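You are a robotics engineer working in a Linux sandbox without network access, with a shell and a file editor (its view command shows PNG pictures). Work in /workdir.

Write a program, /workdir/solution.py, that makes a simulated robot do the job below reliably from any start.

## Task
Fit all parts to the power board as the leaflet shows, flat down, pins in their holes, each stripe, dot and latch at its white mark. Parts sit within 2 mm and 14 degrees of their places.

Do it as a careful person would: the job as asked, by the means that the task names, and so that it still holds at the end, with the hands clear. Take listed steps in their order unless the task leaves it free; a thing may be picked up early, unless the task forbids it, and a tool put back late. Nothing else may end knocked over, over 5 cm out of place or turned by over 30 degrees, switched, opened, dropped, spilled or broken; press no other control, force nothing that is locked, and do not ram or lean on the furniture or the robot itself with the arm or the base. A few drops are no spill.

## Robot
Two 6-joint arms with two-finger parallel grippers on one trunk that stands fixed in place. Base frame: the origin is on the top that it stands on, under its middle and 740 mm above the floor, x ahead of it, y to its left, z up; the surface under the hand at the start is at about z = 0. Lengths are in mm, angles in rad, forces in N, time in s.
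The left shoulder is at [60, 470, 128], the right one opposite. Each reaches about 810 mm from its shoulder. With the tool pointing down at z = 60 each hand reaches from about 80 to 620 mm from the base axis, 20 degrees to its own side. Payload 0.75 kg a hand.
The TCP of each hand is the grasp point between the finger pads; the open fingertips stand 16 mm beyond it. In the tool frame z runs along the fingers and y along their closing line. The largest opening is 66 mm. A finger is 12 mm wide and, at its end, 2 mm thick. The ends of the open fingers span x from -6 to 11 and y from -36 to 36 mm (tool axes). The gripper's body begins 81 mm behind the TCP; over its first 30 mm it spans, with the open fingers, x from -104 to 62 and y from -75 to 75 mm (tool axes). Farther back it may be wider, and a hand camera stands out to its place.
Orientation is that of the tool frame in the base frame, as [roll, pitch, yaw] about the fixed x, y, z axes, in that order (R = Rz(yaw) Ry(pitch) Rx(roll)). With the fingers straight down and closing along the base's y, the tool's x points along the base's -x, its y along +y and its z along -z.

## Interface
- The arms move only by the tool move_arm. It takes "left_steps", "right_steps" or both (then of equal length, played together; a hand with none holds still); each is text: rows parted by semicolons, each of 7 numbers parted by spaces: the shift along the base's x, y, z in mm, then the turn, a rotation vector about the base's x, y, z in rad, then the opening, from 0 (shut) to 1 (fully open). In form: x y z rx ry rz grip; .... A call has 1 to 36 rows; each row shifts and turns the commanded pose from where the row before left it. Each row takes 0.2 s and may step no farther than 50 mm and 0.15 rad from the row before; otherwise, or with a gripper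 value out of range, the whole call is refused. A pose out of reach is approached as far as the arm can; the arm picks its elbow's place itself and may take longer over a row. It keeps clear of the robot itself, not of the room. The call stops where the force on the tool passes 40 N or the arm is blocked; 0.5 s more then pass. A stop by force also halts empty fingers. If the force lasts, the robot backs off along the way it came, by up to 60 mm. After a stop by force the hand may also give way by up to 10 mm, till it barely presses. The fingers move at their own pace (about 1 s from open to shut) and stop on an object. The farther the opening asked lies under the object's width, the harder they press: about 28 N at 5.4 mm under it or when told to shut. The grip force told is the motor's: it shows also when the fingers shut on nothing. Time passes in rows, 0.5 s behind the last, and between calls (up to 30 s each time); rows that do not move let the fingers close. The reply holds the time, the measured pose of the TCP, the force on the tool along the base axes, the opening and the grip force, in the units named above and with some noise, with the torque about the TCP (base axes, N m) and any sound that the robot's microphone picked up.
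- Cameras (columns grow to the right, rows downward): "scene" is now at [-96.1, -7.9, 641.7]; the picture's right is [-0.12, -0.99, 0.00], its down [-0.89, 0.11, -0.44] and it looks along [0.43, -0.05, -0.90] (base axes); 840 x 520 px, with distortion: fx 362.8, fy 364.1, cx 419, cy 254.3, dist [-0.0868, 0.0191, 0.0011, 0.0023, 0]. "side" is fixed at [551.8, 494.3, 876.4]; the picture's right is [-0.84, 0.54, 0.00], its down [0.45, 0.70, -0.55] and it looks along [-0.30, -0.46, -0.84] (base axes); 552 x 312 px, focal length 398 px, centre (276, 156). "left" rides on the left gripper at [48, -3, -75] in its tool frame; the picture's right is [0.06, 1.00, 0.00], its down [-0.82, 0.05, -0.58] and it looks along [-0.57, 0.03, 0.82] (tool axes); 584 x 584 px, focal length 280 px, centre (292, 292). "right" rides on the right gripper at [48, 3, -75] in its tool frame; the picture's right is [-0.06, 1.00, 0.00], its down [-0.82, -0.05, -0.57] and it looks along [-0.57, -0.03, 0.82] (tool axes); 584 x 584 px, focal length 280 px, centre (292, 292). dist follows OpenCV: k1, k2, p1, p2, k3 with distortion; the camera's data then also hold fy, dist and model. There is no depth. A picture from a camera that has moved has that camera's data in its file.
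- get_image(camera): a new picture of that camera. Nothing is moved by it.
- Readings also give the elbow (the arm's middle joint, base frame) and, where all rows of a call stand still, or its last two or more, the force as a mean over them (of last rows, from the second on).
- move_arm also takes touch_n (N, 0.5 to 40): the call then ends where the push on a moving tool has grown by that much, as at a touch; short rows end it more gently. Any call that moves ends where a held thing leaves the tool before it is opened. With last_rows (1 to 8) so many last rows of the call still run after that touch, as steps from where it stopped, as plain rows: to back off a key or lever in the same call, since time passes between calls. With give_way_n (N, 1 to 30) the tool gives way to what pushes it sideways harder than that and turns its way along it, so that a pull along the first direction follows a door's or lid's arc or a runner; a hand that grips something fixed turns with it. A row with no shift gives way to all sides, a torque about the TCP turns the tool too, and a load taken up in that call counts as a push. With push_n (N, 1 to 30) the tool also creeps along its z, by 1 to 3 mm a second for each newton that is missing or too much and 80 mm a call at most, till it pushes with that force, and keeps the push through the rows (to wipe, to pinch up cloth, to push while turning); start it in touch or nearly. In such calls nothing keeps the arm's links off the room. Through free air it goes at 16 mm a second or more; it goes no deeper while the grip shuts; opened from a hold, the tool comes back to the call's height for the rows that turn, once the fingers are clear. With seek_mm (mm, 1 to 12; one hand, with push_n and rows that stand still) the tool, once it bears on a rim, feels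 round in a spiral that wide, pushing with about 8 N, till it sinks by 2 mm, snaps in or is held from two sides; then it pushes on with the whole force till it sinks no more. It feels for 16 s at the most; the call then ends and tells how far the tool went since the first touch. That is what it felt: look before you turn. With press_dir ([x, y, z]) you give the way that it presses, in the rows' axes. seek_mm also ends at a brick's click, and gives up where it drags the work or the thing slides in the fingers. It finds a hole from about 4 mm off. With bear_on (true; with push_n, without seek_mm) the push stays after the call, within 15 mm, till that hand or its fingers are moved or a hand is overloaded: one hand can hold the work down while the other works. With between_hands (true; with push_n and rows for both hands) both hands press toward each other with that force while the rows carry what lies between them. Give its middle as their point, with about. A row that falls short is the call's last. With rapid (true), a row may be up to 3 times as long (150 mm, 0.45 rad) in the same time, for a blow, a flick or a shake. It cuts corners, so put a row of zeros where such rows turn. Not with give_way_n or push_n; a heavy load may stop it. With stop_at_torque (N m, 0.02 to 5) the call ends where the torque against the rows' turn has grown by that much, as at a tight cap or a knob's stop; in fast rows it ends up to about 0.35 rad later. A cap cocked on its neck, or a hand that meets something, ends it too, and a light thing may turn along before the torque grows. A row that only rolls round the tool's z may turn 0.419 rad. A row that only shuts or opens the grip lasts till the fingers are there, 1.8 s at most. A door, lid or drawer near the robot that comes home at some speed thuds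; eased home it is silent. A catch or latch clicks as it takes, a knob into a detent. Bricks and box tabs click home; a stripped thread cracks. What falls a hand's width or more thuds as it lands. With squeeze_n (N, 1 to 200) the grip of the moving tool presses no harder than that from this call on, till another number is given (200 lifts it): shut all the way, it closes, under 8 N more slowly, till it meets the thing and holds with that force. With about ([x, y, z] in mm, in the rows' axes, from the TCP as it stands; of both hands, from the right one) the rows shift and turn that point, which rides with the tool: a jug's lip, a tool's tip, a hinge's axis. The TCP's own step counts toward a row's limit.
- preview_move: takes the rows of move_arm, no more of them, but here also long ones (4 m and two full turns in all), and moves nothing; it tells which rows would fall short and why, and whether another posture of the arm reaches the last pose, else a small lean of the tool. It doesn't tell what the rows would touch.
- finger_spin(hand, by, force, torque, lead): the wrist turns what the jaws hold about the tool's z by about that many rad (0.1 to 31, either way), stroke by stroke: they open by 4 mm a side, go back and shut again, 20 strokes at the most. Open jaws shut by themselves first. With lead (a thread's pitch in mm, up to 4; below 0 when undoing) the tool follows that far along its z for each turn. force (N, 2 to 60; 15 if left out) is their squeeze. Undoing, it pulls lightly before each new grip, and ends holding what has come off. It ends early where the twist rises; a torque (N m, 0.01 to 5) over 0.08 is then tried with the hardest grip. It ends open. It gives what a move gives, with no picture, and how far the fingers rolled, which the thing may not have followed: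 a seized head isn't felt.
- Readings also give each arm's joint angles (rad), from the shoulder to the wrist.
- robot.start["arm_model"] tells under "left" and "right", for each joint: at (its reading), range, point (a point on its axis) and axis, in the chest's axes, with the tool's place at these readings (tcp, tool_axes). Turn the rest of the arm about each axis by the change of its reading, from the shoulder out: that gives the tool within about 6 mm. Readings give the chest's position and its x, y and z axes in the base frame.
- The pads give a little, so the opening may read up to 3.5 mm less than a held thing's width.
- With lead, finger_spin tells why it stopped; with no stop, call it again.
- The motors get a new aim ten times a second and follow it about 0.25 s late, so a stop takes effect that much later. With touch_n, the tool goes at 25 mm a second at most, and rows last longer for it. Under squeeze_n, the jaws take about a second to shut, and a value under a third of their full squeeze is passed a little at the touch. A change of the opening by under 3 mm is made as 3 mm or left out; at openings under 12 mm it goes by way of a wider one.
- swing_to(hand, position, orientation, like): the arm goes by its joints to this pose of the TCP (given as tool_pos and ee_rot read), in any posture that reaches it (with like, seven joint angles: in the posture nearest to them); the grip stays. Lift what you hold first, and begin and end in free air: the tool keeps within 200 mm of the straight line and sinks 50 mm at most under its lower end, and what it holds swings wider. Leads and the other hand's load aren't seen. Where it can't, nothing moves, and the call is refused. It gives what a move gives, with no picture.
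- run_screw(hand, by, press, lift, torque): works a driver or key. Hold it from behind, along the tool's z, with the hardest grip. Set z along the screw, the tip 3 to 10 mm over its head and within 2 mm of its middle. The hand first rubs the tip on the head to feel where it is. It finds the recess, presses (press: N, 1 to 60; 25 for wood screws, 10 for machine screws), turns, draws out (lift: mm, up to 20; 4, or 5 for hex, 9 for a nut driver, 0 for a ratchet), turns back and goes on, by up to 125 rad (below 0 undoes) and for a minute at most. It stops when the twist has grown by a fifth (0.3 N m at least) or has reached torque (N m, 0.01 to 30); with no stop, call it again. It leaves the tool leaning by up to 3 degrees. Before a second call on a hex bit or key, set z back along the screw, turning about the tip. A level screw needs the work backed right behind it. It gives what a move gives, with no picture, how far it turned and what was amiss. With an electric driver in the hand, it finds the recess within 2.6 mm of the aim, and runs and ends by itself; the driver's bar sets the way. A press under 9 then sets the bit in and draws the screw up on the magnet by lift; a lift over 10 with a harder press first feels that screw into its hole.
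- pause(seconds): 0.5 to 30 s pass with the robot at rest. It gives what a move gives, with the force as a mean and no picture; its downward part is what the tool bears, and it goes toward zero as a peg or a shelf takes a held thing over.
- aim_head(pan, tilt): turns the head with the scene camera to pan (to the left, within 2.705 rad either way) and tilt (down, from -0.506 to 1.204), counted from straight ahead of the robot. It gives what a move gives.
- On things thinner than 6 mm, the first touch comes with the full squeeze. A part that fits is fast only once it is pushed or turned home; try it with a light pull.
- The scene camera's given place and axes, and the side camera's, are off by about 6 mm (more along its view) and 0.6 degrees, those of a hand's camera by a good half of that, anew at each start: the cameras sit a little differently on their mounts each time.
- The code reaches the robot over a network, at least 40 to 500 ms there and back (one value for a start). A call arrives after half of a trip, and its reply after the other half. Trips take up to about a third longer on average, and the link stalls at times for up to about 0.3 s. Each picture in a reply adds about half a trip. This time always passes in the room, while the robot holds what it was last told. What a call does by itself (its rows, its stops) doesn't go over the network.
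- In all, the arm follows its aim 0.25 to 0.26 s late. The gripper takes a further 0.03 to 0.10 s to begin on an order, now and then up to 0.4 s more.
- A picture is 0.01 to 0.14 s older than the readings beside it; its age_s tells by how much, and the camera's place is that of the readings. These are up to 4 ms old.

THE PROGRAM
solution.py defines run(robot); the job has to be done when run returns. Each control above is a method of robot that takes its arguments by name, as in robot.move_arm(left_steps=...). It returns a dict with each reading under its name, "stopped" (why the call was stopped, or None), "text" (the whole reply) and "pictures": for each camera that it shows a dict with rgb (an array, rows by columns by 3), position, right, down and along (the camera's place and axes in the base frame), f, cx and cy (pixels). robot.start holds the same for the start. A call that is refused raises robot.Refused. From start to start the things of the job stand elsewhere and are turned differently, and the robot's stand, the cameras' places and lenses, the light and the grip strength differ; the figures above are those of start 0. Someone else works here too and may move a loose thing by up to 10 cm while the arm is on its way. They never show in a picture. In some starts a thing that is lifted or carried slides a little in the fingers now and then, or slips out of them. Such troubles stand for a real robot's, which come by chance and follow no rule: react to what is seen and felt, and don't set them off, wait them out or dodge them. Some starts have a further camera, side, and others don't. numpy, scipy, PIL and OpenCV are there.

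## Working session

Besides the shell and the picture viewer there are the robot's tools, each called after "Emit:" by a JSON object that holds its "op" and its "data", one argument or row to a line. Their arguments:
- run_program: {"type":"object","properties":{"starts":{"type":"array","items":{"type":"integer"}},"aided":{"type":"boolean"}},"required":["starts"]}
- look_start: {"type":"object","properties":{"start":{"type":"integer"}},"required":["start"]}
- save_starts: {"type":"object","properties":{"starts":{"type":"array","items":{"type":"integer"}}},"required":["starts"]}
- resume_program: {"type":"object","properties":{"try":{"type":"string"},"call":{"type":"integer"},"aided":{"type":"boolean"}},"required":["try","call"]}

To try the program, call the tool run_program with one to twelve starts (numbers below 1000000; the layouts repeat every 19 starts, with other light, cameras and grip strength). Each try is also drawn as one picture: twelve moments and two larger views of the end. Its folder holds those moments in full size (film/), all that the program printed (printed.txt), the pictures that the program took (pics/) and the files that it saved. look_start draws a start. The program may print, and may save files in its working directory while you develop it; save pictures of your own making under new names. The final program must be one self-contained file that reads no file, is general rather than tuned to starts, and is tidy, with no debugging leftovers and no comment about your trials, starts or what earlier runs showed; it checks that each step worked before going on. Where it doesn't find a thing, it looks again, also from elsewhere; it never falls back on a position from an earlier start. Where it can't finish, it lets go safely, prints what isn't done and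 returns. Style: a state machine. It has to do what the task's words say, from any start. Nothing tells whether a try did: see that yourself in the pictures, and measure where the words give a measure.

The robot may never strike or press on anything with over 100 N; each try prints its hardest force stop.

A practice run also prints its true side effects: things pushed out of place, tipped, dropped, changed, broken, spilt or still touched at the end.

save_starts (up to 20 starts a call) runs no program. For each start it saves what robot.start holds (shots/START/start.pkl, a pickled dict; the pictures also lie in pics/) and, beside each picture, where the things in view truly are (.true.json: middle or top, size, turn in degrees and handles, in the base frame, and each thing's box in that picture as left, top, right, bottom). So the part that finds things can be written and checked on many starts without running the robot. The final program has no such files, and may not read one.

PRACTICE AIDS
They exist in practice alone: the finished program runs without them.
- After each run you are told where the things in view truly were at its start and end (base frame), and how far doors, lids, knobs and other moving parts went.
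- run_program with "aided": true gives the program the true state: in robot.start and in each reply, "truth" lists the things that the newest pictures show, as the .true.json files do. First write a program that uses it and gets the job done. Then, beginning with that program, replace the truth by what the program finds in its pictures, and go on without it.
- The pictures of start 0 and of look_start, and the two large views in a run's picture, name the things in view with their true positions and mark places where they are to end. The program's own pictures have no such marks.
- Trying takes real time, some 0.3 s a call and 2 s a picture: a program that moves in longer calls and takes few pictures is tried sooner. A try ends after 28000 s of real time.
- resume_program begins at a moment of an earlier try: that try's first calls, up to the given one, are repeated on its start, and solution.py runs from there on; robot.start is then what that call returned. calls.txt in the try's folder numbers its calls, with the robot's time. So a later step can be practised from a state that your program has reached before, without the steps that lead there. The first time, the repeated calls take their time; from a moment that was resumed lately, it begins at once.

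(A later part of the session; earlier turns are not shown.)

```bash
cd /workdir; cat src/70_job.py | tail -n +331
```

```text
        excess = arm.opening - width_in(shape, inv(self.hold))
        on_rag = excess > -0.65 and part.troubles < 3 and self.room.pinched(arm.tool, step.opening, margin=6)
        if on_rag or excess > 1.5:
            self.room.failures.append(goal(0))
            self.let_go(PICK_ROOM)
            part.named = bool(on_rag)
            raise Setback('the fingers have caught something else')
        return self.draw_out

    def draw_out(self):
        """Raises the part a little. Where the foam clings to it, a pull too light to lift the mat works it free."""
        arm, start, clings = self.arm, self.arm.tool[2, 3], False
        arm.line(moved(arm.tool, 7 * EZ))
        for _ in range(120):
            clings = clings or arm.force[2] < -9.5
            if clings:
                self.shaken = True
                arm.rest(15)
            note(' draw %.1f' % (arm.tool[2, 3] - start), arm.force, arm.opening) #D
            if not self.holding():
                raise Setback('it slipped out')
            if arm.tool[2, 3] - start > (8 if clings else 4.5) and arm.force[2] > -7.5:
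                arm.feel()
                return self.lift
            step = (0.4 * (12 * EZ + arm.force)).clip((-1, -1, -5), (1, 1, 5)) if clings else 3 * EZ
            arm.play([np.r_[step, 0, 0, 0]])
        arm.set_grip(arm.opening + PICK_ROOM)
        self.hold = None
        raise Setback('it is stuck')

    def lift(self):
        """Lifts the part, and sees how it sits in the fingers."""
        self.arm.line(moved(self.arm.tool, (self.origin[2, 3] + HOVER - self.part.pose[2, 3]) * EZ))
        self.see_spin(self.arm.look())
        return self.carry

    def holding(self):
        """Whether the part is still between the fingers; if so, the room is told where it is."""
        if self.hold is not None and self.arm.opening < 5:
            self.hold, self.dropped = None, True
        if self.hold is None:
            self.arm.load = np.zeros((0, 3))
        else:
            self.arm.load, self.part.pose = carry(self.hold, self.part.shape.hull), self.arm.tool @ self.hold
        return self.hold is not None

    def see_hold(self, view):
        """Corrects by a view how the part sits in the fingers; gives how it seems to sit now."""
        if not self.holding():
            raise Setback('it slipped out')
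        shape, tool, guess = self.part.shape, self.arm.tool, self.part.pose
        fit = follow([view], shape, guess, GRIPPED, tool[:3, :3], held=True)
        note(' hold q %.1f' % fit.quality, np.kron(np.eye(2), tool[:3, :3].T) @ gap(fit.pose @ pose(p=shape.middle), guess @ pose(p=shape.middle)) * [1, 1, 1, 57, 57, 57], 'open %.1f' % self.arm.opening, fit=(shape.kind, fit.pose, 1)) #D
        if self.glimpse and self.glimpse.matches(view):
            return inv(tool) @ fit.pose
        fit = slipped(view, shape, fit, 2.55 - 0.5 * self.misses)
        if not self.glimpse or lengths(carry(fit.pose, shape.hull) - carry(guess, shape.hull)).mean() > 1.2:
            self.hold = inv(tool) @ fit.pose
            self.holding()
        self.glimpse = Glimpse(view, carry(fit.pose, shape.hull))
        return inv(tool) @ fit.pose

    def see_spin(self, view):
        """As see_hold, and turns a round part about its axis if its stripe or its pins plainly tell so."""
        shape, T = self.part.shape, self.arm.tool @ self.see_hold(view)
        if shape.sleeve or shape.round and self.misses:
            patch = Patch(view, shape, carry(T, shape.middle), 4, held=True)
            scores = patch.stripe_scores(T) if shape.sleeve else patch.pin_scores(T)
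            best = np.argmax(scores + 1.2 * np.cos(SPINS))
            note(' spin %.0f %.1f %.1f' % (np.degrees(wrap(SPINS[best])), scores[best], scores[0])) #D
            if scores[best] > max(3.5, scores[0] + 1.5 + 0.7 * shape.blank):
                note(' respun') #D
                self.hold = self.hold @ pose(rz(SPINS[best]))
                self.holding()

    def carry(self):
        """Decides where the held part goes, and brings it over there."""
        arm, part = self.arm, self.part
        if self.misses >= 2:
            part.read, part.spun = False, part.spun and self.step.final
        self.step = Planner(self.room, self.arms, part, self.place, arm).first_step()
        note('carry', 'cost %.1f' % self.step.cost, 'final' if self.step.final else 'rest %.0f' % self.step.end[2, 2], self.step.end[:3, 3]) #D
        if self.step.cost == np.inf:
            self.room.failures.append(self.origin @ inv(self.hold))
            self.step.end = self.origin
        self.hover(self.step.end)
        if self.step.cost == np.inf:
            return self.set_down
        if self.step.final:
            return self.insert
        return self.stand if self.step.end[2, 2] > 0.9 and not part.shape.stands else self.set_down

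    def hover(self, end):
        self.arm.travel(self.room.blocks(self.part), self.arm.joints_for(moved(end @ inv(self.hold), HOVER * EZ)))

    def let_go(self, room):
        """Takes the push off the part, opens the fingers by this much and draws them clear."""
        arm, rise = self.arm, min((self.arm.force[2] - 3) / 2.2, 5)
        if rise > 0.5:
            arm.play([np.r_[0, 0, rise, 0, 0, 0]])
        if not self.holding():
            raise Setback('it slipped out')
        before = arm.tool
        arm.set_grip(width_in(self.part.shape, inv(self.hold)) + room)
        self.hold = None
        self.holding()
        arm.feel()
        note(' opened %.1f' % rise, gap(arm.tool, before)[:3], arm.force, arm.edge) #D
        for height in (12, HOVER):
            arm.line(moved(before, height * way_out(before)))
            note(' lifted', gap(arm.tool, moved(before, height * way_out(before))) * [1, 1, 1, 57, 57, 57]) #D

    def way_to(self, end, view):
        """The tool's pose at which the held part would be at end, and the part's way there."""
        hold = self.see_hold(view)
        note(' miss', gap(self.arm.tool @ hold, end) * [1, 1, 1, 57, 57, 57], self.arm.reply[self.arm.name + '_wrist_force']) #D
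        return end @ inv(hold), gap(end, self.arm.tool @ hold)[:3]

    def set_down(self):
        """Rests the part on a floor, so that it can be taken another way."""
        arm, end = self.arm, self.step.end
        arm.line(moved(self.way_to(end, arm.look())[0], 14 * EZ))
        drop = gap(self.way_to(end, arm.look())[0], arm.tool)[2] - 0.7
        arm.lower(moved(arm.tool, drop * EZ))
        note(' down', gap(arm.tool @ self.hold, end) * [1, 1, 1, 57, 57, 57], arm.reply[arm.name + '_wrist_force']) #D
        self.let_go(PICK_ROOM)
        self.setbacks[self.place] += 0.5
        return self.choose

    def touch_down(self, way):
        """Presses lightly till the part's pins bear or are in; gives the way that is then left."""
        for _ in range(3):
            self.arm.press(2)
            left = way()
            if -left[2] < PIN_LENGTH + 0.6:
                break
        return left

    def feed(self, aim):
        """Sets the part's pins on their holes, slides them over these till they drop in, and pushes it home.

        Later trials begin a little off the aim."""
        arm, shape = self.arm, self.part.shape
        sunk = 1.2 if shape.round else 1.8  # no higher than this over its place, the part has its pins in
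        for trial, (along, across, twist) in enumerate(BLIND_TRIALS if shape.blank else TRIALS):
            turn = pose(rz(twist * shape.round / norm(PINS[shape.kind][0])))
            arm.line(moved(aim(turn)[0], 17 * EZ))
            sight = unit(self.part.middle - carry(arm.tool, arm.mount[:3, 3]))
            aside = rz(math.atan2(sight[1], sight[0])) @ (along, across, 0)
            for height in (8, 2):
                arm.nudge(aim(turn)[1] + height * EZ + aside)
            way, lag = self.touch_down(lambda: aim(turn)[1]), np.zeros(3)
            if -way[2] > sunk:
                on_pins = -way[2] > (1.8 if shape.round and trial else 3)
                deeper = on_pins * sight * np.clip(0.7 * (way[2] + PIN_LENGTH - 0.3) / sight[2], -2.5, 2.5)
                self.hold = inv(arm.tool) @ moved(arm.tool @ self.hold, deeper)
                shift, start = way - deeper + 2.2 * unit((way - deeper) * (1, 1, 0)), arm.tool
                arm.press(1.5, shift)
                way, lag = aim(turn)[1], shift - gap(arm.tool, start)[:3]
            if -way[2] < sunk:
                note('in after', along, across, lag) #D
                return arm.play([np.r_[-0.15 * lag[:2], 0, 0, 0, 0]] * 4, push_n=7, press_dir=[0, 0, -1])
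            note('trial failed') #D
            self.glimpse = None
            arm.feel()
            arm.line(moved(arm.tool, 30 * EZ))
        self.shaken |= not self.step.final
        raise Setback('the pins did not drop in')

    def stand(self):
        """Stands the part in a slit of the foam, so that it can be taken from above."""
        self.feed(lambda turn: self.way_to(self.step.end @ turn, self.arm.look()))
        self.let_go(PICK_ROOM)
        self.setbacks[self.place] += 0.5
        return self.choose

    def insert(self):
        """Puts the part into its holes, by the print round them."""
        on_board, looks = inv(self.room.board) @ self.step.end, itertools.count()

        def aim(turn):
            view, first = self.arm.look(), not next(looks)
            if not self.track_board(view, carry(self.room.board, on_board[:3, 3]), (3, 12)[:1 + first]) and first:
                self.shaken = True
                raise Setback('the print is not to be seen')
            return self.way_to(self.room.board @ on_board @ turn, view)

        self.feed(aim)
        self.let_go(BOARD_ROOM)
        return self.check

    def seated(self, part, place, views):
        """Whether the part is flat down at this place, the right way round; if the views leave doubt, more are taken."""
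        shape, seat = part.shape, self.room.board @ place.pose
        if shape.two_way and seat[:3, 0] @ part.pose[:3, 0] < 0:
            seat = seat @ pose(rz(np.pi))
        others = [carry(other.pose, other.shape.hull) for other in self.room.parts if other.place and other is not part]
        for count in (len(views), len(views) + 2):
            plain = [view.without(others, carry(seat, shape.hull)) for view in self.look_round(part, count, views)]
            free = locate(plain, shape, carry(seat, shape.middle), 3, BOARD_Z, self.rng, [seat])
            tight = follow(plain, shape, seat, SEATED, floor=BOARD_Z)
            reversed_ = free.pose[2, 2] > 0.9 and not shape.blank and turned_by(shape, free.pose, seat) > 0.6
            fit = tight if tight.sharpness > free.sharpness - 0.15 and not reversed_ else free
            miss = gap(fit.pose @ pose(p=shape.middle), seat @ pose(p=shape.middle))
            note('CHECK', place.label, 'q %.1f tight %.1f' % (free.quality, tight.quality), miss * [1, 1, 1, 57, 57, 57], gap(free.pose @ pose(p=shape.middle), seat @ pose(p=shape.middle)) * [1, 1, 1, 57, 57, 57], 's %.1f %.1f' % (free.sharpness, tight.sharpness), fit=(shape.kind, fit.pose, len(plain))) #D
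            if fit.sharpness > SHARP or tight.sharpness < 1.5:
                break
        if fit.sharpness < SHARP - 0.3 or fit.quality < shape.poor - 1.5:
            return False
        part.pose = fit.pose
        return not reversed_ and max(norm(miss[:2]), miss[2]) < 1.8 and turned_by(shape, fit.pose, seat, False) < 0.22

    def check(self):
        """Makes sure that the part sits as it should."""
        if not self.seated(self.part, self.place, self.look_round(self.part, 2, [self.arm.look()])):
            raise Setback('it does not sit right')
        self.part.place = self.place
        return self.choose

    # ------------------------------------------------------------ states: setbacks and the end

    def recover(self):
        """Gets the hand clear, and takes the work up again."""
        if self.room is None or not self.room.parts and self.place is None:
            return self.prepare
        arm = self.arm
        if arm.reply['stopped']:
            self.shaken = True
            self.room.failures.append(arm.tool)
        arm.rest(0.5)
        arm.feel()
        if arm.clearance(self.room.blocks(*[self.part] * self.holding()), arm.q) < AMPLE:
            arm.line(moved(arm.tool, HOVER * way_out(arm.tool)))
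        if self.part:
            self.part.troubles += 1
        if self.holding():
            if self.step:
                self.misses, self.glimpse = self.misses + 1, None
                self.room.failures.append(self.step.end @ inv(self.hold))
            self.see_spin(arm.look())
            return self.carry
        if self.part in self.room.parts and not self.part.named:
            return self.shun
        dropped, self.dropped = self.dropped, False
        return self.search if dropped else self.choose

    def review(self):
        """Looks at all fitted parts once more, and gives the places that are still open another turn."""
        self.reviews += 1
        if self.reviews > 3:
            return self.finish
        views = []
        for part in sorted((part for part in self.room.parts if part.place), key=lambda part: part.middle[1]):
            plain = [view for view in views if norm(view.pose[:3, 3] - part.middle) < 190
                     and self.room.hidden(part, unit(view.pose[:3, 3] - part.middle)[None])[0] < 0.2]
            mine = self.look_round(part, 2, views_of(plain, part.middle, part.shape.radius, 3))
            views += [view for view in mine if view not in views]
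            if not self.seated(part, part.place, mine):
                part.place = None
        for place in self.open_places():
            self.setbacks[place] = min(self.setbacks[place], self.PATIENCE / 2)
        return self.choose if self.open_places() else self.finish

    def finish(self):
        """Puts back what is still held, parks the arm and tells what isn't done."""
        if self.arm and self.holding():
            with contextlib.suppress(Setback, self.robot.Refused):
                self.hover(self.origin)
            with contextlib.suppress(Setback, self.robot.Refused):
                self.arm.play([np.r_[-8 * EZ, 0, 0, 0]] * 36, touch_n=6)
            with contextlib.suppress(Setback, self.robot.Refused):
                self.let_go(PICK_ROOM)
        if self.arm:
            with contextlib.suppress(Setback, self.robot.Refused):
                self.arm.travel(self.room.blocks(), Arm.PARK)
        undone = [place.label for place in (self.open_places() if self.room else PLACES)]
        print('Not fitted: ' + ', '.join(undone) if undone else 'All parts are fitted.')


def squared(shape, hold):
    """How a part that lay so between the open fingers sits once they have shut on it."""
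    closing = hold[1, :3]
    if shape.round and abs(closing[2]) < 0.7:
        normal = unit(closing * (1, 1, 0))
    else:
        normal = np.sign(closing) * (abs(closing) == abs(closing).max())
    R = turn_onto(hold[:3, :3] @ normal, EY) @ hold[:3, :3]
    across = (shape.hull - shape.middle) @ R[1]
    middle = carry(hold, shape.middle) * (1, 0, 1) - EY * (across.max() + across.min()) / 2
    return pose(R, middle - R @ shape.middle)


def run(robot):
    Job(robot).run()
```

```bash
cd /workdir; cat src/40_vision.py
```

```text
# ---------------------------------------------------------------- finding a part's pose

FINGER_X, FINGER_TIP = 2.5, 16.0
EDGE_WORTH = 5.0  # of a millimetre of edge, against a square millimetre of colour
SHARP = 2.65  # the least sharpness of a fit whose edges all lie on edges of the picture
SPINS = np.radians(np.arange(0, 360, 3))
# Doubts of a part's pose (mm, rad): one that rests, in the base's axes, and one that is held, in the tool's.
RESTING = (1.5, 1.5, 0.2, 0.01, 0.01, 0.05)
SEATED = (0.8, 0.8, 0.15, 0.005, 0.005, 0.02)
GRIPPED = (0.4, 1.0, 0.4, 0.02, 0.04, 0.02)
SLIPPED = (3.0, 1.0, 3.0, 0.05, 0.3, 0.05)
SLIPS = [(0, 0, 0), (0, 0, -0.2), (0, 0, 0.2), (-3, 0, 0), (3, 0, 0), (0, 3, 0), (0, 6, 0)]  # tool x, z; turn about y


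def finger(sign, opening, length=72.0):
    """The wedge of a finger in the tool frame."""
    rings = []
    for back in (0.0, length):
        half, inner, outer = 5.5 + 0.33 * back, opening / 2 + 0.07 * back, opening / 2 + 2 + 0.28 * back
        rings.append(np.array([(x, sign * y, FINGER_TIP - back) for x, y in
                               corners_of(FINGER_X - half, inner, FINGER_X + half, outer)]))
    return Solid(*rings, ['black'] * 4, ('black', 'black'))


def finger_mask(view, margin):
    """The pixels that the view's own hand may cover."""
    mask = np.zeros(view.rgb.shape[:2], bool)
    if view.tool is not None:
        for sign in (-1, 1):
            wedge = finger(sign, view.opening)
            root = wedge.high * [0.9, 1, 1] + [0, 0, -10]
            for corners in ((wedge.low, wedge.high), (wedge.high, root)):
                mask |= view.outline(carry(view.tool, np.vstack(corners)), margin)
        mask[int(0.93 * len(mask)) - margin:] = True
    return mask


def head_on(facing):
    """A face's weight; at a flat angle it mirrors its surroundings and tells little."""
    return facing * (2 * facing).clip(0, 1)


class Patch:
    """The piece of a view round a part, and the odds of each of the part's colours in it."""

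    def __init__(self, view, shape, centre, slack, floor=-10.0, held=False):
        self.view, self.shape, self.eye, self.floor = view, shape, view.pose[:3, 3], floor
        self.scale = view.f / ((centre - self.eye) @ view.pose[:3, 2])
        middle, inner = view.project(centre), (shape.radius + slack) * self.scale
        half = int(inner + 12 * self.scale)
        self.corner = np.round(middle).astype(int) - half
        pixels = (self.corner + np.mgrid[:2 * half + 1, :2 * half + 1][::-1].transpose(1, 2, 0)).astype(np.float32)
        rgb = cv2.remap(view.rgb, pixels, None, cv2.INTER_NEAREST, borderMode=cv2.BORDER_REPLICATE) * view.gain
        covered = cv2.remap(np.uint8(finger_mask(view, 3) | view.masked), pixels, None, cv2.INTER_NEAREST) > 0
        self.valid = (view.holds(pixels) & (~covered | held)).astype(np.float32)
        self.fingers = Blocker([finger(s, view.opening + 0.5) for s in (-1, 1)]) if held else None
        self.image = cv2.GaussianBlur(np.sqrt(rgb + 10).astype(np.float32), (0, 0), 0.6)
        rgb = cv2.GaussianBlur(rgb.astype(np.float32), (0, 0), 0.5)
        around = rgb[(np.linalg.norm(pixels - middle, axis=2) > inner) & (self.valid > 0)]
        other = (0.5 * tone_shares(around) + 0.3 * tone_shares(around[:, None] * [[0.8], [0.62], [0.45]])
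                 + 0.2 * backdrop() + 4e-6)
        bins = tone_bins(rgb)
        self.odds = np.array([np.log((likelihood(colour)[bins] + 2e-6) / other[bins]).clip(-3, 3)
                              for colour in shape.colours], np.float32)
        self.any = self.odds.max(0) * self.valid
        self.odds = (0.7 * self.odds + 0.3 * self.any) * self.valid

    def pixels(self, points):
        return self.view.project(points) - self.corner

    def read(self, image, pixels):
        return cv2.remap(image, np.atleast_3d(pixels).astype(np.float32), None, cv2.INTER_LINEAR)

    def clear(self, points):
        """Which points are in the picture and not behind the fingers that hold the part."""
        clear = self.read(self.valid, self.pixels(points)[None])[0] > 0.99
        if self.fingers:
            local, eye = carry(inv(self.view.tool), points), carry(inv(self.view.tool), self.eye)
            clear &= np.isinf(self.fingers.entries(local + 0.01 * (eye - local), eye - local))
        return clear

    def strokes(self):
        """How near each pixel is to an edge, for eight directions of the edge."""
        dx, dy = (cv2.Sobel(self.image, -1, k, 1 - k, ksize=1) for k in (1, 0))
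        angles = np.arange(8) * np.pi / 8
        maps = np.array([np.linalg.norm(math.cos(a) * dy - math.sin(a) * dx, axis=2) for a in angles])
        maps = (maps - 0.7 * np.roll(maps, 4, 0)).clip(0, 1)
        kernel = np.ones((3, 3), np.uint8)
        return np.array([cv2.GaussianBlur(cv2.dilate(m, kernel), (0, 0), 0.5 * self.scale) - 0.3
                         for m in maps]) * self.valid

    def rough_scores(self, turns, middles):
        """How well the part's colours and edges fit, for many poses at once."""
        shape, camera = self.shape, self.view.pose
        toward = np.einsum('nji,nj->ni', turns, self.eye - middles)
        toward /= np.linalg.norm(toward, axis=1, keepdims=True)
        free, edges, along, share = (s[np.argmax(toward @ shape.DIRECTIONS.T, axis=1)] for s in shape.sketches)
        R = (camera[:3, :3].T @ turns).astype(np.float32)
        origin = ((middles - turns @ shape.middle - self.eye) @ camera[:3, :3])[:, :, None].astype(np.float32)

        def cells(local):
            return (np.clip(local[:, k] / local[:, 2] * self.view.f + float(self.view.centre[k] - self.corner[k] + 0.5),
                            0, len(self.valid) - 1).astype(np.int32) for k in (0, 1))

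        x, y = cells(R @ shape.dots[shape.few].T.astype(np.float32) + origin)
        shown = free * head_on(toward @ shape.normals[shape.few].T) * (shape.areas.sum() / len(shape.few))
        colours = (self.odds[shape.paint[shape.few], y, x] * shown).sum(1)
        local, along = R @ edges + origin, R @ along
        x, y = cells(local)
        along = along[:, :2] * local[:, 2:] - local[:, :2] * along[:, 2:]
        way = (np.arctan2(along[:, 1], along[:, 0]) * (8 / np.pi) + 16.5).astype(np.int32) % 8
        return colours + EDGE_WORTH * share * self.strokes[way, y, x].sum(1)

    def features(self, T, reach):
        """The edges and pins that show at the pose T, and how strong such a line is across each."""
        points, along, weight, is_pin = self.shape.lines(carry(inv(T), self.eye))
        points = carry(T, points)
        pixels = self.pixels(points)
        along = self.pixels(points + along @ T[:3, :3].T) - pixels
        length = np.linalg.norm(along, axis=1) + 1e-6
        across = along[:, ::-1] * [1, -1] / length[:, None]
        weight = weight * np.maximum(length / self.scale, 0.5 * is_pin) * self.clear(points)
        weight[is_pin & (points[:, 2] < self.floor + 0.5)] = 0
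        beside = max(2, round(2.4 * self.scale))
        steps = 0.5 * np.arange(-reach - beside, reach + beside + 1)
        profile = self.read(self.image, pixels[:, None] + steps[:, None] * across[:, None])
        count = 2 * reach + 1

        def shifted(by):
            return profile[:, beside + by:beside + by + count]

        edge = np.linalg.norm(shifted(2) - shifted(-2), axis=2)
        ridge = np.sqrt(((shifted(0) - shifted(beside)) * (shifted(0) - shifted(-beside))).sum(2).clip(0))
        return points, across, weight, is_pin, np.where(is_pin[:, None], ridge, edge)

    def score(self, T):
        """How well the colours fit at the pose T and the area that shows; the same of the edges and pins."""
        shape = self.shape
        dots = carry(T, shape.dots)
        shown = head_on(shape.seen(shape.dots, shape.normals, carry(inv(T), self.eye)))
        shown *= shape.areas * self.clear(dots)
        pixels = self.pixels(dots)[None]
        odds = np.array([self.read(odds, pixels)[0] for odds in self.odds])[shape.paint, np.arange(len(dots))]
        _, _, weight, is_pin, strength = self.features(T, 1)
        lines = np.minimum(strength.max(1) / np.where(is_pin, 1.2, 1.0), 1) - 0.4
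        return shown @ odds, shown.sum(), EDGE_WORTH * weight @ (lines * np.where(is_pin, 1.5, 1)), weight.sum()

    def stripe_scores(self, T):
        """How well a capacitor's stripe fits for each of the SPINS about its axis, by colour and a bright rim."""
        shape, (radius, _, height) = self.shape, self.shape.high
        spots = [(-0.84 * radius, 0, height - 0.5)] + [(0.15 - radius, 0, share * height) for share in (0.3, 0.55, 0.8)]
        dots, normals = ((np.array(rows) @ rz(-SPINS)).reshape(-1, 3) for rows in (spots, [EZ, -EX, -EX, -EX]))
        weights = (shape.seen(dots, normals, carry(inv(T), self.eye)) - 0.6).clip(0) * self.clear(carry(T, dots))
        pixels = self.pixels(carry(T, dots)).reshape(len(SPINS), -1, 2)
        body, stripe = (self.read(self.odds[list(shape.colours).index(colour)], pixels) for colour in shape.sleeve)
        votes, rim = 0.4 * (stripe - body).clip(-2, 2), self.read(self.image, pixels)[:, 0].mean(1)
        votes[:, 0] += ((rim - np.median(rim)) / 0.6 - 1).clip(-2, 2)
        votes = (weights.reshape(votes.shape) * votes).sum(1)
        return 0.3 * (2.3 - abs(wrap(SPINS - SPINS[:, None])) / 0.37).clip(0, 1) @ votes

    def pin_scores(self, T):
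        """How well a round part's two pins fit for each of the SPINS about its axis."""
        shape, eye, depths = self.shape, carry(inv(T), self.eye), np.arange(-0.5, -5.6, -0.5)
        local = (rz(SPINS) @ np.r_[PINS[shape.kind][0], 0])[:, None] + depths[:, None] * EZ
        points, flat = carry(T, local), local.reshape(-1, 3)
        shown = np.isinf(shape.blocker.entries(flat, eye - flat)) & self.clear(points.reshape(-1, 3))
        weights = shown.reshape(len(SPINS), -1) * (points[..., 2] > self.floor + 0.5) * np.sign(depths + PIN_LENGTH)
        pixels = self.pixels(points)
        along = (pixels[:, -1] - pixels[:, 0]).mean(0) / np.ptp(depths)
        across = unit(along[::-1] * (1, -1) + 1e-6) * self.scale
        scores = []
        for shift in (-0.4, -0.2, 0, 0.2, 0.4):
            left, middle, right = (self.read(self.image, pixels + (shift + side) * across) for side in (-1.1, 0, 1.1))
            ridge = np.sqrt(((middle - left) * (middle - right)).sum(2).clip(0))
            one = (weights * (np.tanh(ridge / 1.5) - 0.3)).sum(1)
            scores.append(one + np.roll(one, len(SPINS) // 2) - 2 * shift ** 2)
        apart = lengths((pixels - np.roll(pixels, len(SPINS) // 2, 0))[:, 0] @ np.c_[across, 0.2 * along]) / self.scale ** 2
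        return np.max(scores, axis=0) * (1 - 0.45 * np.exp(-(apart / 0.8) ** 2)) * norm(along) / self.scale


def snap(patches, T, doubt=(5, 5, 5, 0.5, 0.5, 0.5), axes=np.eye(3), reaches=(2.0, 1.2, 0.8, 0.6)):
    """Pulls the pose T onto the edges and pins in the patches; the doubt is along and about these axes."""
    shape, x = patches[0].shape, np.zeros(6)
    start, back = T @ pose(p=shape.middle), pose(p=-shape.middle)
    spread = np.kron(np.eye(2), T[:3, :3].T @ axes) * doubt
    stiff = inv(spread @ spread.T + np.diag([0, 0, 0, 0, 0, 0.02 * shape.round]))
    for reach in reaches:
        A, b, w = [], [], []
        for patch in patches:
            steps = max(3, round(2 * reach * patch.scale))
            points, across, weight, _, strength = patch.features(T, steps)
            offsets = np.arange(-steps, steps + 1)
            peaks = (strength[:, 1:-1] >= strength[:, :-2]) & (strength[:, 1:-1] > strength[:, 2:])
            merit = peaks * np.sqrt(strength[:, 1:-1]) * np.exp(-0.7 * (offsets[1:-1] / steps) ** 2)
            best, rows = merit.argmax(1) + 1, np.arange(len(points))
            before, top, after = (strength[rows, best + k] for k in (-1, 0, 1))
            found = offsets[best] + 0.5 * (before - after) / np.minimum(before - 2 * top + after, -1e-6)
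            here, pixels = start @ small(x), patch.pixels(points)
            shifts = [np.broadcast_to(axis, points.shape) for axis in here[:3, :3].T]
            shifts += [np.cross(axis, points - here[:3, 3]) for axis in here[:3, :3].T]
            A.append(np.array([((patch.pixels(points + 1e-3 * s) - pixels) * across).sum(1) for s in shifts]).T
                     * 1e3 / patch.scale)
            b.append(0.5 * found.clip(-steps, steps) / patch.scale)
            w.append(weight * peaks.any(1) * np.minimum(top, 1.5) ** 2)
        A, b, w = np.vstack(A), np.concatenate(b), np.concatenate(w)
        step = np.zeros(6)
        for width in (1.0, 0.6, 0.35, 0.25):
            trust = w / (1 + ((A @ step - b) / (width * reach)) ** 2) ** 2
            step = np.linalg.solve(A.T * trust @ A + stiff, A.T * trust @ b - stiff @ x)
        x += step
        T = start @ small(x) @ back
    return T


@dataclass(eq=False)
class Fit:
    pose: np.ndarray
    score: float
    quality: float  # the score for each mm2 that shows
    edges: float  # the edges' part of the score, which no mirrored colour misleads
    sharpness: float  # that part for each mm of edge

    @property
    def rank(self):
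        return self.score + 2 * self.edges

    @property
    def merit(self):
        return self.sharpness + 0.3 * self.quality


def judge(patches, T):
    shape, floor = patches[0].shape, patches[0].floor
    colours, area, edges, length = np.sum([patch.score(T) for patch in patches], axis=0)
    score = colours + edges - 0.3 * area * max(0, floor + shape.size.min() / 2 - 3 - carry(T, shape.middle)[2])
    return Fit(T, score, score / max(area, 30), edges, edges / max(length, 20))


def follow(views, shape, T, doubt, axes=np.eye(3), floor=-10.0, held=False):
    """The fit of a part that is still close to the pose T."""
    patches = [Patch(view, shape, carry(T, shape.middle), 4, floor, held) for view in views]
    return judge(patches, snap(patches, T, doubt, axes))


def slipped(view, shape, before, least):
    """The fit of a held part that has slid or swivelled between the fingers, if it plainly has; else the one before.

    A shift along the line of sight hardly shows, so it takes stronger signs."""
    fit, tool = before, view.tool
    for _ in range(3):
        guesses = [tool @ small((x, 0, z, 0, angle, 0)) @ inv(tool) @ fit.pose for x, z, angle in SLIPS]
        fits = [follow([view], shape, T, SLIPPED, tool[:3, :3], held=True) for T in guesses]
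        fit = max([fit] + fits, key=lambda fit: fit.rank)
        if fit.sharpness > SHARP or fit not in fits:
            break
    depth = np.ptp([norm(carry(one.pose, shape.middle) - view.pose[:3, 3]) for one in (fit, before)])
    note('  slip? s %.1f %.1f q %.1f gain %.2f depth %.1f' % (before.sharpness, fit.sharpness, fit.quality, fit.merit - before.merit, depth), np.kron(np.eye(2), tool[:3, :3].T) @ gap(fit.pose @ pose(p=shape.middle), before.pose @ pose(p=shape.middle)) * [1, 1, 1, 57, 57, 57], 'TAKEN' * int(fit.merit > max(before.merit + 0.3 + 0.06 * depth, least))) #D
    return fit if fit.merit > max(before.merit + 0.3 + 0.06 * depth, least) else before


class Glimpse:
    """How a held part looked in one view of the hand's camera."""

    def __init__(self, view, corners):
        self.mask = (cv2.dilate(np.uint8(view.outline(corners)), np.ones((7, 1), np.uint8)) > 0) & ~finger_mask(view, 2)
        self.edges = self.level_edges(view)[self.mask]

    @staticmethod
    def level_edges(view):
        image = cv2.GaussianBlur(np.sqrt(view.rgb.astype(np.float32) + 10), (0, 0), 0.8)
        return lengths(cv2.Sobel(image, -1, 0, 1, ksize=1)).clip(0, 1)

    def matches(self, view):
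        """Whether a later view shows the part unmoved in the fingers."""
        if len(self.edges) < 50:
            return False
        edges = self.level_edges(view)
        likeness = [np.corrcoef(self.edges, np.roll(edges, rows, 0)[self.mask])[0, 1] for rows in range(-12, 13)]
        return max(likeness) > 0.35 and abs(np.argmax(likeness) - 12) < 2


def climb(patches, turns, middles, rounds, rng, tries=16):
    """Lets each of these poses wander to where the colours fit better."""
    rows = np.arange(len(turns))
    for shift, angle in rounds:
        spins = rng.normal(0, angle, (len(rows), tries, 3))
        shifts = rng.normal(0, shift, (len(rows), tries, 3))
        spins[:, :tries // 4 + 1], shifts[:, -tries // 4:], shifts[:, 0] = 0, 0, 0
        new_turns = Rotation.from_rotvec(spins.reshape(-1, 3)).as_matrix() @ np.repeat(turns, tries, 0)
        new_middles = (middles[:, None] + shifts).reshape(-1, 3)
        scores = sum(p.rough_scores(new_turns, new_middles) for p in patches)
        best = rows * tries + scores.reshape(-1, tries).argmax(1)
        turns, middles, scores = new_turns[best], new_middles[best], scores[best]
    order = np.argsort(-scores)
    return turns[order], middles[order]


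def turned_by(shape, A, B, spin=True):
    """The angle between two poses of a part, leaving out what makes no difference to it."""
    if shape.round and not spin:
        return math.acos(np.clip(A[:3, 2] @ B[:3, 2], -1, 1))
    return min(norm(turn_vector(A[:3, :3].T @ B[:3, :3] @ rz(a))) for a in (0, np.pi)[:1 + shape.two_way])


def middle_in(patches, centre, slack):
    """The point near centre round which the part's colours gather in all patches."""
    steps = np.arange(-slack, slack + 0.1, 1.5)
    points = centre + np.transpose(grid(steps, steps, np.arange(-6, 6.1, 1.5)))
    votes = sum(p.read(cv2.GaussianBlur(p.any.clip(-1), (0, 0), 0.35 * p.shape.radius * p.scale),
                       p.pixels(points).reshape(len(steps), -1, 2)) for p in patches)
    return points[votes.argmax()]


def distinct(shape, turns, middles, keep):
    """The first of these poses that differ, as many as keep."""
    poses = []
    for R, middle in zip(turns, middles):
        T = pose(R, middle - R @ shape.middle)
        if len(poses) < keep and all(turned_by(shape, T, other) > 0.35 or
                                     norm(middle - carry(other, shape.middle)) > 3.5 for other in poses):
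            poses.append(T)
    return np.array(poses)


@functools.cache
def trial_turns(count):
    """Turns at random, and many with a face about level, as things come to rest."""
    rng = np.random.default_rng(0)
    level = Rotation.from_euler('z', rng.uniform(0, 7, (count, 1))) * Rotation.create_group('O')[np.arange(count) % 24]
    return np.r_[level.as_matrix(), Rotation.random(count, rng).as_matrix()]


def locate(views, shape, centre, slack, floor, rng, guesses=(), held=False):
    """The pose of a part that lies within slack of centre, turned in any way."""
    centre = middle_in([Patch(view, shape, centre, slack, held=held) for view in views], centre, slack)
    patches = [Patch(view, shape, centre, 4, floor, held) for view in views]
    size = max(1.0, shape.radius / 15)

    def split(poses):
        return poses[:, :3, :3], poses[:, :3, :3] @ shape.middle + poses[:, :3, 3]

    turns = trial_turns(int(800 * size ** 3))
    middles = centre + rng.normal(0, 4 * size - 3.3, (len(turns), 3))
    order = np.argsort(-sum(p.rough_scores(turns, middles) for p in patches))[:int(70 * size ** 2)]
    found = climb(patches, turns[order], middles[order], [(1.5 * size, 0.15), (1.5, 0.12), (1, 0.1)], rng)
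    starts, fits = distinct(shape, *found, 14), []
    guessed = [judge(patches, snap(patches, T)) for T in guesses]
    for _ in range(4):
        found = climb(patches, *split(starts), [(1.2 * size, 0.12), (size, 0.08), (0.7, 0.06), (0.4, 0.04)], rng)
        news = [judge(patches, snap(patches, T)) for T in distinct(shape, *found, 4)]
        better = not fits or max(fit.rank for fit in news) > 1.01 * fits[0].rank
        fits, guessed = sorted(fits + news + guessed, key=lambda fit: -fit.rank), []
        blurred = 1.4 < fits[0].sharpness < SHARP
        if not better and not blurred:
            break
        starts = np.array([fits[0].pose @ alike for alike in shape.look_alikes] * 2)
        if blurred:
            fits += [judge(patches, snap(patches, fits[0].pose @ pose(p=shift))) for shift in 3 * np.r_[np.eye(3), -np.eye(3)]]
            fits.sort(key=lambda fit: -fit.rank)
    fits += [judge(patches, fits[0].pose @ alike) for alike in shape.look_alikes]
    best = judge(patches, snap(patches, max(fits, key=lambda fit: fit.rank).pose))
    if shape.round:
        scores = sum(p.pin_scores(best.pose) + (p.stripe_scores(best.pose) if shape.sleeve else 0) for p in patches)
        best.pose = snap(patches, best.pose @ pose(rz(SPINS[np.argmax(scores + 0.5 * np.cos(SPINS))])))
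    return best
```

```bash
cd /workdir; cat src/50_arm.py; cat dev/harness.py
```

```text
# ---------------------------------------------------------------- one arm

FULL_OPENING = 66.0


class Setback(Exception):
    """A step did not go as planned."""


def twist_at(point, origin, axes):
    """How a shift along, and a turn about, these axes at origin move a pose at point."""
    J = np.zeros((6, 6))
    J[:3, :3] = J[3:, 3:] = axes
    J[:3, 3:] = np.cross(axes.T, point - origin).T
    return J


def cheapest(costs, penalties, batch=24, limit=np.inf):
    """The index with the least sum of cost and penalty, and that sum; penalties are dear to work out."""
    order, best = np.argsort(costs), None
    for first in range(0, len(order), batch):
        some = order[first:first + batch]
        some = some[costs[some] < limit]
        if not len(some):
            break
        totals = costs[some] + penalties(some)
        if totals.min() < limit:
            best, limit = some[totals.argmin()], totals.min()
    return best, limit


def way_out(tools):
    """The steepest direction in which the fingers can leave what lies between them."""
    return unit(EZ - tools[..., 2:3, 1] * tools[..., :3, 1])


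class Arm:
    """An arm. Its joint angles are as the motors read them; its poses are the true ones, once calibrated."""
    PARK = np.array([0.1, -0.2, 1.55, 0, 1.7, 0])

    def __init__(self, robot, name):
        self.robot, self.name, self.side, self.rng = robot, name, SIDES[name], np.random.default_rng(1)
        self.errors = np.zeros(18)  # of its base (6), its joints' zeros (6) and its camera's mount (6)
        self.bias = np.zeros(6)  # of the joints' readings against those that come with a picture
        self.edge = np.zeros(6)  # where each joint's command lies in its play, from -1 to 1
        self.grip, self.gain = FULL_OPENING, np.ones(3)
        self.load = np.zeros((0, 3))  # the corners of what it holds, in the tool frame
        self.take(robot.start)

    def take(self, reply):
        self.reply, self.opening = reply, reply[self.name + '_opening']
        self.force = np.array(reply[self.name + '_wrist_force'], float)
        self.q = np.delete(reply[self.name + '_joint angles'], 2) + self.bias

    def tool_at(self, q):
        return small(self.errors[:6]) @ forward(self.side, q + self.errors[6:12])

    def joints_for(self, T):
        return inverse(self.side, inv(small(self.errors[:6])) @ T) - self.errors[6:12]

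    @property
    def mount(self):
        return small(self.errors[12:]) @ camera_mount(self.side)

    @property
    def tool(self):
        return self.tool_at(self.q)

    def look(self):
        view = View(self.robot.get_image(camera=self.name)['pictures'][self.name])
        change = wrap(inverse(self.side, view.told @ inv(camera_mount(self.side))) - self.q)
        if abs(change).max() < 0.1:
            self.bias, self.q = self.bias + 0.3 * change, self.q + change
        view.q, view.tool, view.opening, view.gain = self.q, self.tool, self.opening, self.gain
        view.pose = view.tool @ self.mount
        note(view=view, arm=self.name) #D
        return view

    def jacobian(self, q, point):
        """How each of the errors moves a pose at this point that rides on the hand."""
        q = q + self.errors[6:12]
        T, elbow, wrist = links(self.side, q)
        s, upper = -self.side, rz(-self.side * q[0])
        fore = upper @ ry(q[1] + q[2])
        axes = np.array([s * EZ, upper[:, 1], upper[:, 1], s * fore[:, 2],
                         (fore @ rz(s * q[3]))[:, 1], s * T[:3, 2]])
        pivots = np.array([shoulder(self.side)] * 2 + [elbow] + [wrist] * 3)
        return np.c_[twist_at(point, np.zeros(3), np.eye(3)), np.r_[np.cross(axes, point - pivots).T, axes.T],
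                     twist_at(point, T[:3, 3], T[:3, :3])]

    def strain(self, q):
        """A cost that grows toward the ends of the joints' ranges and the singular postures."""
        room = np.minimum(q - JOINT_MIN, JOINT_MAX - q)
        room[..., 4] = np.minimum(room[..., 4], q[..., 4] + self.errors[10] - JOINT_MIN[4])
        cost = ((1 - room / (0.1, 0.2, 0.3, 0.5, 0.4, 0.3)).clip(0) ** 2).sum(-1) + 0.15 * q[..., 3] ** 2
        return np.where((room > 0).all(-1), cost, np.inf)

    def limb_clearance(self, blocks, q):
        _, elbow, wrist = links(self.side, q + self.errors[6:12])
        crook = elbow - (rz(-self.side * q[..., 0]) @ ry(q[..., 1]))[..., 0] * UPPER_ARM[0]
        limbs = np.stack([crook, elbow, *(wrist + share * (elbow - wrist) for share in (0.15, 0.3, 0.45, 0.6))], -2)
        return clearance(blocks, carry(small(self.errors[:6]), limbs), np.array([10, 50, 35, 35, 35, 35]))

    def clearance(self, blocks, q):
        """How far the arm and its load keep from the blocks in each of these postures."""
        points, radii, spread = hand_balls()
        points = carry(self.tool_at(q), np.vstack([points + spread * self.grip_width, self.load]))
        return np.minimum(clearance(blocks, points, np.r_[radii, np.zeros(len(self.load))]),
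                          self.limb_clearance(blocks, q))

    @property
    def grip_width(self):
        return max(self.grip, self.opening)

    @staticmethod
    def friction(q):
        """How far gravity takes each joint past its command, and half the play about that."""
        reach = ry(q[1])[0] @ UPPER_ARM
        return (np.array([0, 13.8 + 0.055 * reach, 6.5, 0, 0, 0]) / 1000,
                np.array([3, 15.4 + 0.028 * reach, 8.5, 3, 4.5, 4]) / 1000)

    def feel(self):
        """Reads from the friction in the motors' torques where each joint lies in its play; the hand must be free."""
        wrist = links(self.side, self.q + self.errors[6:12])[2]
        torques = -np.r_[self.force / 1000, self.reply[self.name + '_torque']] @ self.jacobian(self.q, wrist)[:, 6:12]
        self.edge = ((torques + (0, 0.3, 0, 0, 0, 0)) / (0.3, 1.1, 1.0, 0.15, 0.22, np.inf)).clip(-1, 1)

    def command_for(self, q, edge):
        sag, play = self.friction(q)
        return q - sag + play * edge

    def rows(self, start, end, stride):
        for count in itertools.count(1):
            poses = forward(self.side, np.linspace(start, end, count + 1))
            steps = np.c_[np.diff(poses[:, :3, 3], axis=0), turn_vector(poses[1:, :3, :3] @ inv(poses[:-1])[:, :3, :3])]
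            if lengths(steps[:, :3]).max() <= stride and lengths(steps[:, 3:]).max() <= 0.14:
                return list(steps)

    def play(self, steps, **options):
        for first in range(0, len(steps), 36):
            text = '; '.join('%.3f %.3f %.3f %.6f %.6f %.6f %.4f' % (*step, self.grip / FULL_OPENING)
                             for step in steps[first:first + 36])
            self.take(self.robot.move_arm(**{self.name + '_steps': text}, **options))
            if self.reply['stopped'] or 'out of reach' in self.reply['text']:
                self.edge = np.zeros(6)
                raise Setback(self.reply['stopped'] or 'the arm fell short')

    def move(self, path, stride=45.0, rest=2):
        """Goes by the joints through these postures, taking up their play as they reverse, and comes to rest."""
        q, edge, steps = self.q, self.edge, []
        aim = self.command_for(q, edge)
        for goal in path:
            turned = np.where(abs(goal - q) > 0.0007, np.sign(goal - q), edge)
            slack = (turned - edge) * self.friction(q)[1]
            if abs(slack).max() > 0.01 and abs(goal - q).max() > 0.01:
                steps += self.rows(aim, aim + slack, stride)
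                aim, slack = aim + slack, 0
            end = aim + slack + self.command_for(goal, turned) - self.command_for(q, turned)
            steps += self.rows(aim, end, stride)
            far, aim, q, edge = abs(goal - q) > 0.01, end, goal, turned
        self.play(steps + [np.zeros(6)] * rest)
        sag, play = self.friction(self.q)
        self.edge = np.where(far, edge, ((aim - self.q + sag) / play).clip(-1, 1))

    def line(self, goal):
        """Goes straight to this pose of the tool."""
        way = gap(goal, self.tool)
        shares = np.linspace(0, 1, 2 + int(norm(way[:3]) / 25))[1:]
        path = self.joints_for(np.array([moved(self.tool, share * way[:3], share * way[3:]) for share in shares]))
        if not abs(np.diff([self.q, *path], axis=0)).max() < 0.8:
            raise Setback('no straight way')
        self.move(path, stride=12.0, rest=1)

    def nudge(self, shift, stride=4.0, share=0.8, rest=0, **options):
        """Makes a short shift, drawn out sideways by what the joints' play will swallow."""
        sag, play = self.friction(self.q)
        aim, step, height = self.command_for(self.q, self.edge), np.array(shift, float), self.tool[2, 3]

        def end(step):
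            return inverse(self.side, moved(forward(self.side, aim), step))

        for _ in range(30):
            change = end(step) - aim
            real = change - change.clip(-share * play * (1 + self.edge), share * play * (1 - self.edge))
            step[:2] += 0.8 * (shift - (self.tool_at(self.q + real) - self.tool)[:3, 3])[:2]
        if not norm(step - shift) < 20:
            raise Setback('no straight way')
        count = max(1, math.ceil(norm(step) / stride))
        self.play([np.r_[step, 0, 0, 0] / count] * count + [np.zeros(6)] * rest, **options)
        if 'push_n' in options:
            step[2] = self.tool[2, 3] - height
        self.edge = ((end(step) - self.q + sag) / play).clip(-1, 1)

    def lower(self, goal):
        """Goes down to this pose in short steps, till it is there or bears on something."""
        self.nudge(gap(moved(goal, 6 * way_out(goal)), self.tool)[:3])
        for _ in range(3):
            self.nudge(gap(goal, self.tool)[:3])
            if self.tool[2, 3] < goal[2, 3] + 1.2 or self.force[2] > 8:
                break

    def press(self, force, shift=(0, 0, 0)):
        """Presses downward with this force, and meanwhile slides slowly by this much."""
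        self.nudge(np.multiply(shift, (1, 1, 0)), stride=0.6, rest=4, push_n=force, press_dir=[0, 0, -1])

    def set_grip(self, width):
        self.grip = float(np.clip(width, 0, FULL_OPENING))
        self.play([np.zeros(6)])

    def rest(self, seconds):
        self.take(self.robot.pause(seconds=seconds))

    def route(self, blocks, goal):
        """Postures that lead to goal with room to spare, or None."""
        if np.isnan(goal).any():
            return None
        least = self.clearance(blocks, np.array([self.q, goal]))
        ends = self.tool_at(np.array([self.q, goal]))

        def free(path):
            if np.isnan(path).any():
                return False
            postures = np.vstack([np.linspace(a, b, 2 + int(abs(b - a).max() / 0.03)) for a, b in zip(path, path[1:])])
            tips = self.tool_at(postures)[:, :3, 3]
            needed = np.minimum(least - 0.5 + 0.25 * lengths(tips[:, None] - ends[:, :3, 3]), 12).min(1)
            return all((self.clearance(blocks, postures[first::4]) >= needed[first::4]).all() for first in (0, 2, 1, 3)
                       if first < len(postures))

        def steps_from(q):
            steps = q + self.rng.normal(0, (0.3, 0.3, 0.3, 0.3, 0.3, 0.01), (80, 6))
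            steps = steps.clip(np.minimum(JOINT_MIN, q), np.maximum(JOINT_MAX, q))
            steps = steps[np.argsort(-self.tool_at(steps)[:, 2, 3])]
            return itertools.islice((step for step in steps if free([q, step])), 8)

        def paths():
            inward = -unit((ends[:, :3, 3] - shoulder(self.side)) * [1, 1, 0])
            for height, back in ((0, 0), (70, 0), (110, 0), (110, 50), (170, 70), (240, 120)):
                rise = (height - ends[:, 2, 3]).clip(0)
                vias = self.joints_for(moved(ends, rise[:, None] * EZ + back * inward))
                yield vias.clip(JOINT_MIN, JOINT_MAX)[rise + back > 0]
            pairs = list(itertools.product(steps_from(self.q), steps_from(goal)))
            yield from pairs
            yield from ((a, self.PARK, b) for a, b in pairs)

        if least[1] < -3:
            return None
        return next(([*vias, goal] for vias in paths() if free([self.q, *vias, goal])), None)

    def travel(self, blocks, goal):
        path = self.route(blocks, goal)
        if path is None:
            raise Setback('no free way')
        self.move(path)

    def swing(self, q):
        T = forward(self.side, q)
        self.take(self.robot.swing_to(hand=self.name, position=T[:3, 3].tolist(),
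                                      orientation=Rotation.from_matrix(T[:3, :3]).as_euler('xyz').tolist(),
                                      like=np.insert(q, 2, 0).tolist()))

    def viewpoints(self, target, ranges, count):
        """Postures at random whose camera has the target in view, and where the camera then is."""
        rng, outward = self.rng, math.atan2(*(target - shoulder(self.side))[1::-1])
        R = (rz(outward) @ ry(rng.uniform(-0.9, 0.55, count)) @ rx(rng.normal(0, 0.25, count))
             @ rz(rng.uniform(-np.pi, np.pi, count)) @ DOWN)
        seen = unit(np.c_[rng.uniform(-0.1, 0.1, count), rng.uniform(-0.4, 0, count), np.ones(count)])
        local = carry(self.mount, seen * rng.uniform(*ranges, (count, 1)))
        tools = pose(R, target - np.einsum('nij,nj->ni', R, local))
        return self.joints_for(tools), carry(tools, self.mount[:3, 3])


def calibrate(arms, sightings, board):
    """Fits the arms' errors and the board's pose to the cameras' poses as the board showed them."""
    doubt = np.r_[[3] * 3, [0.006] * 3, [0.008, 0.02, 0.02, 0.06, 0.06, 0.06], [4] * 3, [0.008] * 3]
    weight = 1 / np.r_[np.tile(doubt, len(arms)), 100, 100, 1]
    noise, focus = np.repeat([0.15, 0.0006], 3), pose(p=(0, 0, 110))
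    for damping in (100, 30, 10, 3, 2, 2):
        A, b, misses = [np.diag(weight)], [-weight * np.r_[np.ravel([a.errors for a in arms]), 0, 0, 0]], []
        for arm, q, camera in sightings:
            expected = arm.tool_at(q) @ arm.mount @ focus
            miss = gap(board @ camera @ focus, expected) / noise
            J, first = np.zeros((6, len(weight))), 18 * arms.index(arm)
            J[:, first:first + 18] = arm.jacobian(q, expected[:3, 3])
            J[:, -3:] = -twist_at(expected[:3, 3], board[:3, 3], np.eye(3))[:, [0, 1, 5]]
            misses.append(norm(miss) / 6 ** 0.5)
            trust = 1 / math.hypot(1, misses[-1] / damping)
            A.append(trust * J / noise[:, None])
            b.append(trust * miss)
        x = np.linalg.lstsq(np.vstack(A), np.concatenate(b), rcond=None)[0]
        for k, arm in enumerate(arms):
            arm.errors = arm.errors + x[18 * k:18 * k + 18]
        board = moved(board, (x[-3], x[-2], 0), x[-1] * EZ)
    return board, np.array(misses)
import pickle, time, os, glob, traceback
np.set_printoptions(precision=1,suppress=True,linewidth=190)
class Spy:
    def __init__(s,robot): s.r=robot; s.start=robot.start; s.Refused=robot.Refused; s.n=0; s.t=robot.start['time_s']
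    def __getattr__(s,name):
        def f(**k):
            s.n+=1; out=getattr(s.r,name)(**k); s.truth=out.get('truth') or getattr(s,'truth0',None); s.truth0=s.truth; s.t=out.get('time_s',s.t)
            if REC and 'left_tool_pos' in out: pickle.dump(('call',s.n,name,k,{a:b for a,b in out.items() if a not in('pictures','text','truth')}),REC)
            if out.get('stopped') or 'out of reach' in out.get('text',''): note('STOP',str(out.get('stopped'))[:150],'REACH' if 'out of reach' in out['text'] else '')
            return out
        return f
MAXSET=21; SEEN=[]; SPY=None; OUT=None; REC=None; T0=time.time(); STOP_AFTER=int(os.environ.get('STOP_AFTER',99))
def dump(job):
    ix=lambda L,x: None if x not in L else L.index(x)
    return dict(arms=[{k:v for k,v in a.__dict__.items() if k not in('robot','reply')} for a in job.arms],slits=[(b.pose,b.half) for b in job.room.slits],failures=job.room.failures,cloth=job.room.cloth,station=job.room.station,board=job.room.board,
        parts=[dict(p.__dict__,shape=p.shape.kind,place=ix(PLACES,p.place)) for p in job.room.parts],arm=ix(job.arms,job.arm),place=ix(PLACES,job.place),part=ix(job.room.parts,job.part),
        hold=job.hold,step=job.step and dict(job.step.__dict__,arm=job.arms.index(job.step.arm)),bench=job.room.bench,extra={k:getattr(job,k) for k in('origin','misses','dropped','shaken','reviews')},sheet=job.print.sheets[0.5] if not any(SEEN) else None,keys=job.print.keys)
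def load(job,d):
    at=lambda L,i: None if i is None else L[i]
    for a,v in zip(job.arms,d['arms']): a.__dict__.update(v)
    job.room=Room(d['station'],d['board']); job.room.parts=[Part(**dict(p,shape=shapes()[p['shape']],place=at(PLACES,p['place']))) for p in d['parts']]
    job.room.slits=[Block(*b) for b in d['slits']]; job.room.failures=d['failures']; job.room.cloth=d.get('cloth',job.room.cloth)
    job.arm,job.place,job.part,job.hold=at(job.arms,d['arm']),at(PLACES,d['place']),at(job.room.parts,d['part']),d['hold']
    job.room.bench=d.get('bench',d['station']); job.__dict__.update(d['extra'] or {})
    job.step=d['step'] and Step(**dict(d['step'],arm=job.arms[d['step']['arm']]))
def note(*a,view=None,arm=None,fit=None,state=None,job=None):
    if SPY is None: return
    if view is not None: pickle.dump(('view',SPY.n,arm,{k:v for k,v in view.__dict__.items() if k!='rgb'}),REC)
    if fit is not None: pickle.dump(('fit',SPY.n,a[0],fit),REC)
    if state is not None:
        a=('==',state.__name__,job.place.label if job.place else '','t=%.0f cpu=%.0f real=%.0f'%(SPY.t,time.process_time(),time.time()-T0))
        if job.room and job.room.parts: pickle.dump(('state',SPY.n,SPY.t,state.__name__,dump(job)),REC); SEEN.append(1)
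        if state.__name__=='choose' and sum(bool(p.place) for p in job.room.parts)>=LIMIT: raise SystemExit
        if job.setbacks[job.place]>=MAXSET or time.time()-T0>REAL or os.path.exists('/workdir/STOP'): raise SystemExit
    if a: print(SPY.n,*[np.array(x) if isinstance(x,list) and x and isinstance(x[0],float) else x for x in a],file=OUT,flush=True)
    REC.flush()
def records(run):
    f=open(f'/workdir/runs/{run}/rec.pkl','rb')
    while True:
        try: yield pickle.load(f)
        except EOFError: return
def run(robot):
    global SPY,OUT,REC
    SPY=Spy(robot); OUT=open('out.txt','w'); REC=open('rec.pkl','wb'); job=Job(SPY)
    if robot.start['time_s']>0:
        r=[r for r in records(RESUME[0]) if r[0]=='state' and r[1]==RESUME[1]][-1]; load(job,r[4]); SPY.n=r[1]; f=next(q for q in records(RESUME[0]) if q[0]=='state')[4]
        if f.get('sheet') is not None: job.print.sheets[0.5],job.print.keys,job.print.letters=f['sheet'],f['keys'],[]
        job.prepare=getattr(job,r[3])
    try: job.run()
    except SystemExit: pass
    except Exception: note('CRASH',traceback.format_exc()); print(traceback.format_exc()[-600:])
    print('fitted',sum(bool(p.place) for p in job.room.parts),'setbacks',sum(job.setbacks.values()),'cpu %.0f'%time.process_time(),'rss %.0f'%(__import__('resource').getrusage(0).ru_maxrss/1024))
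```

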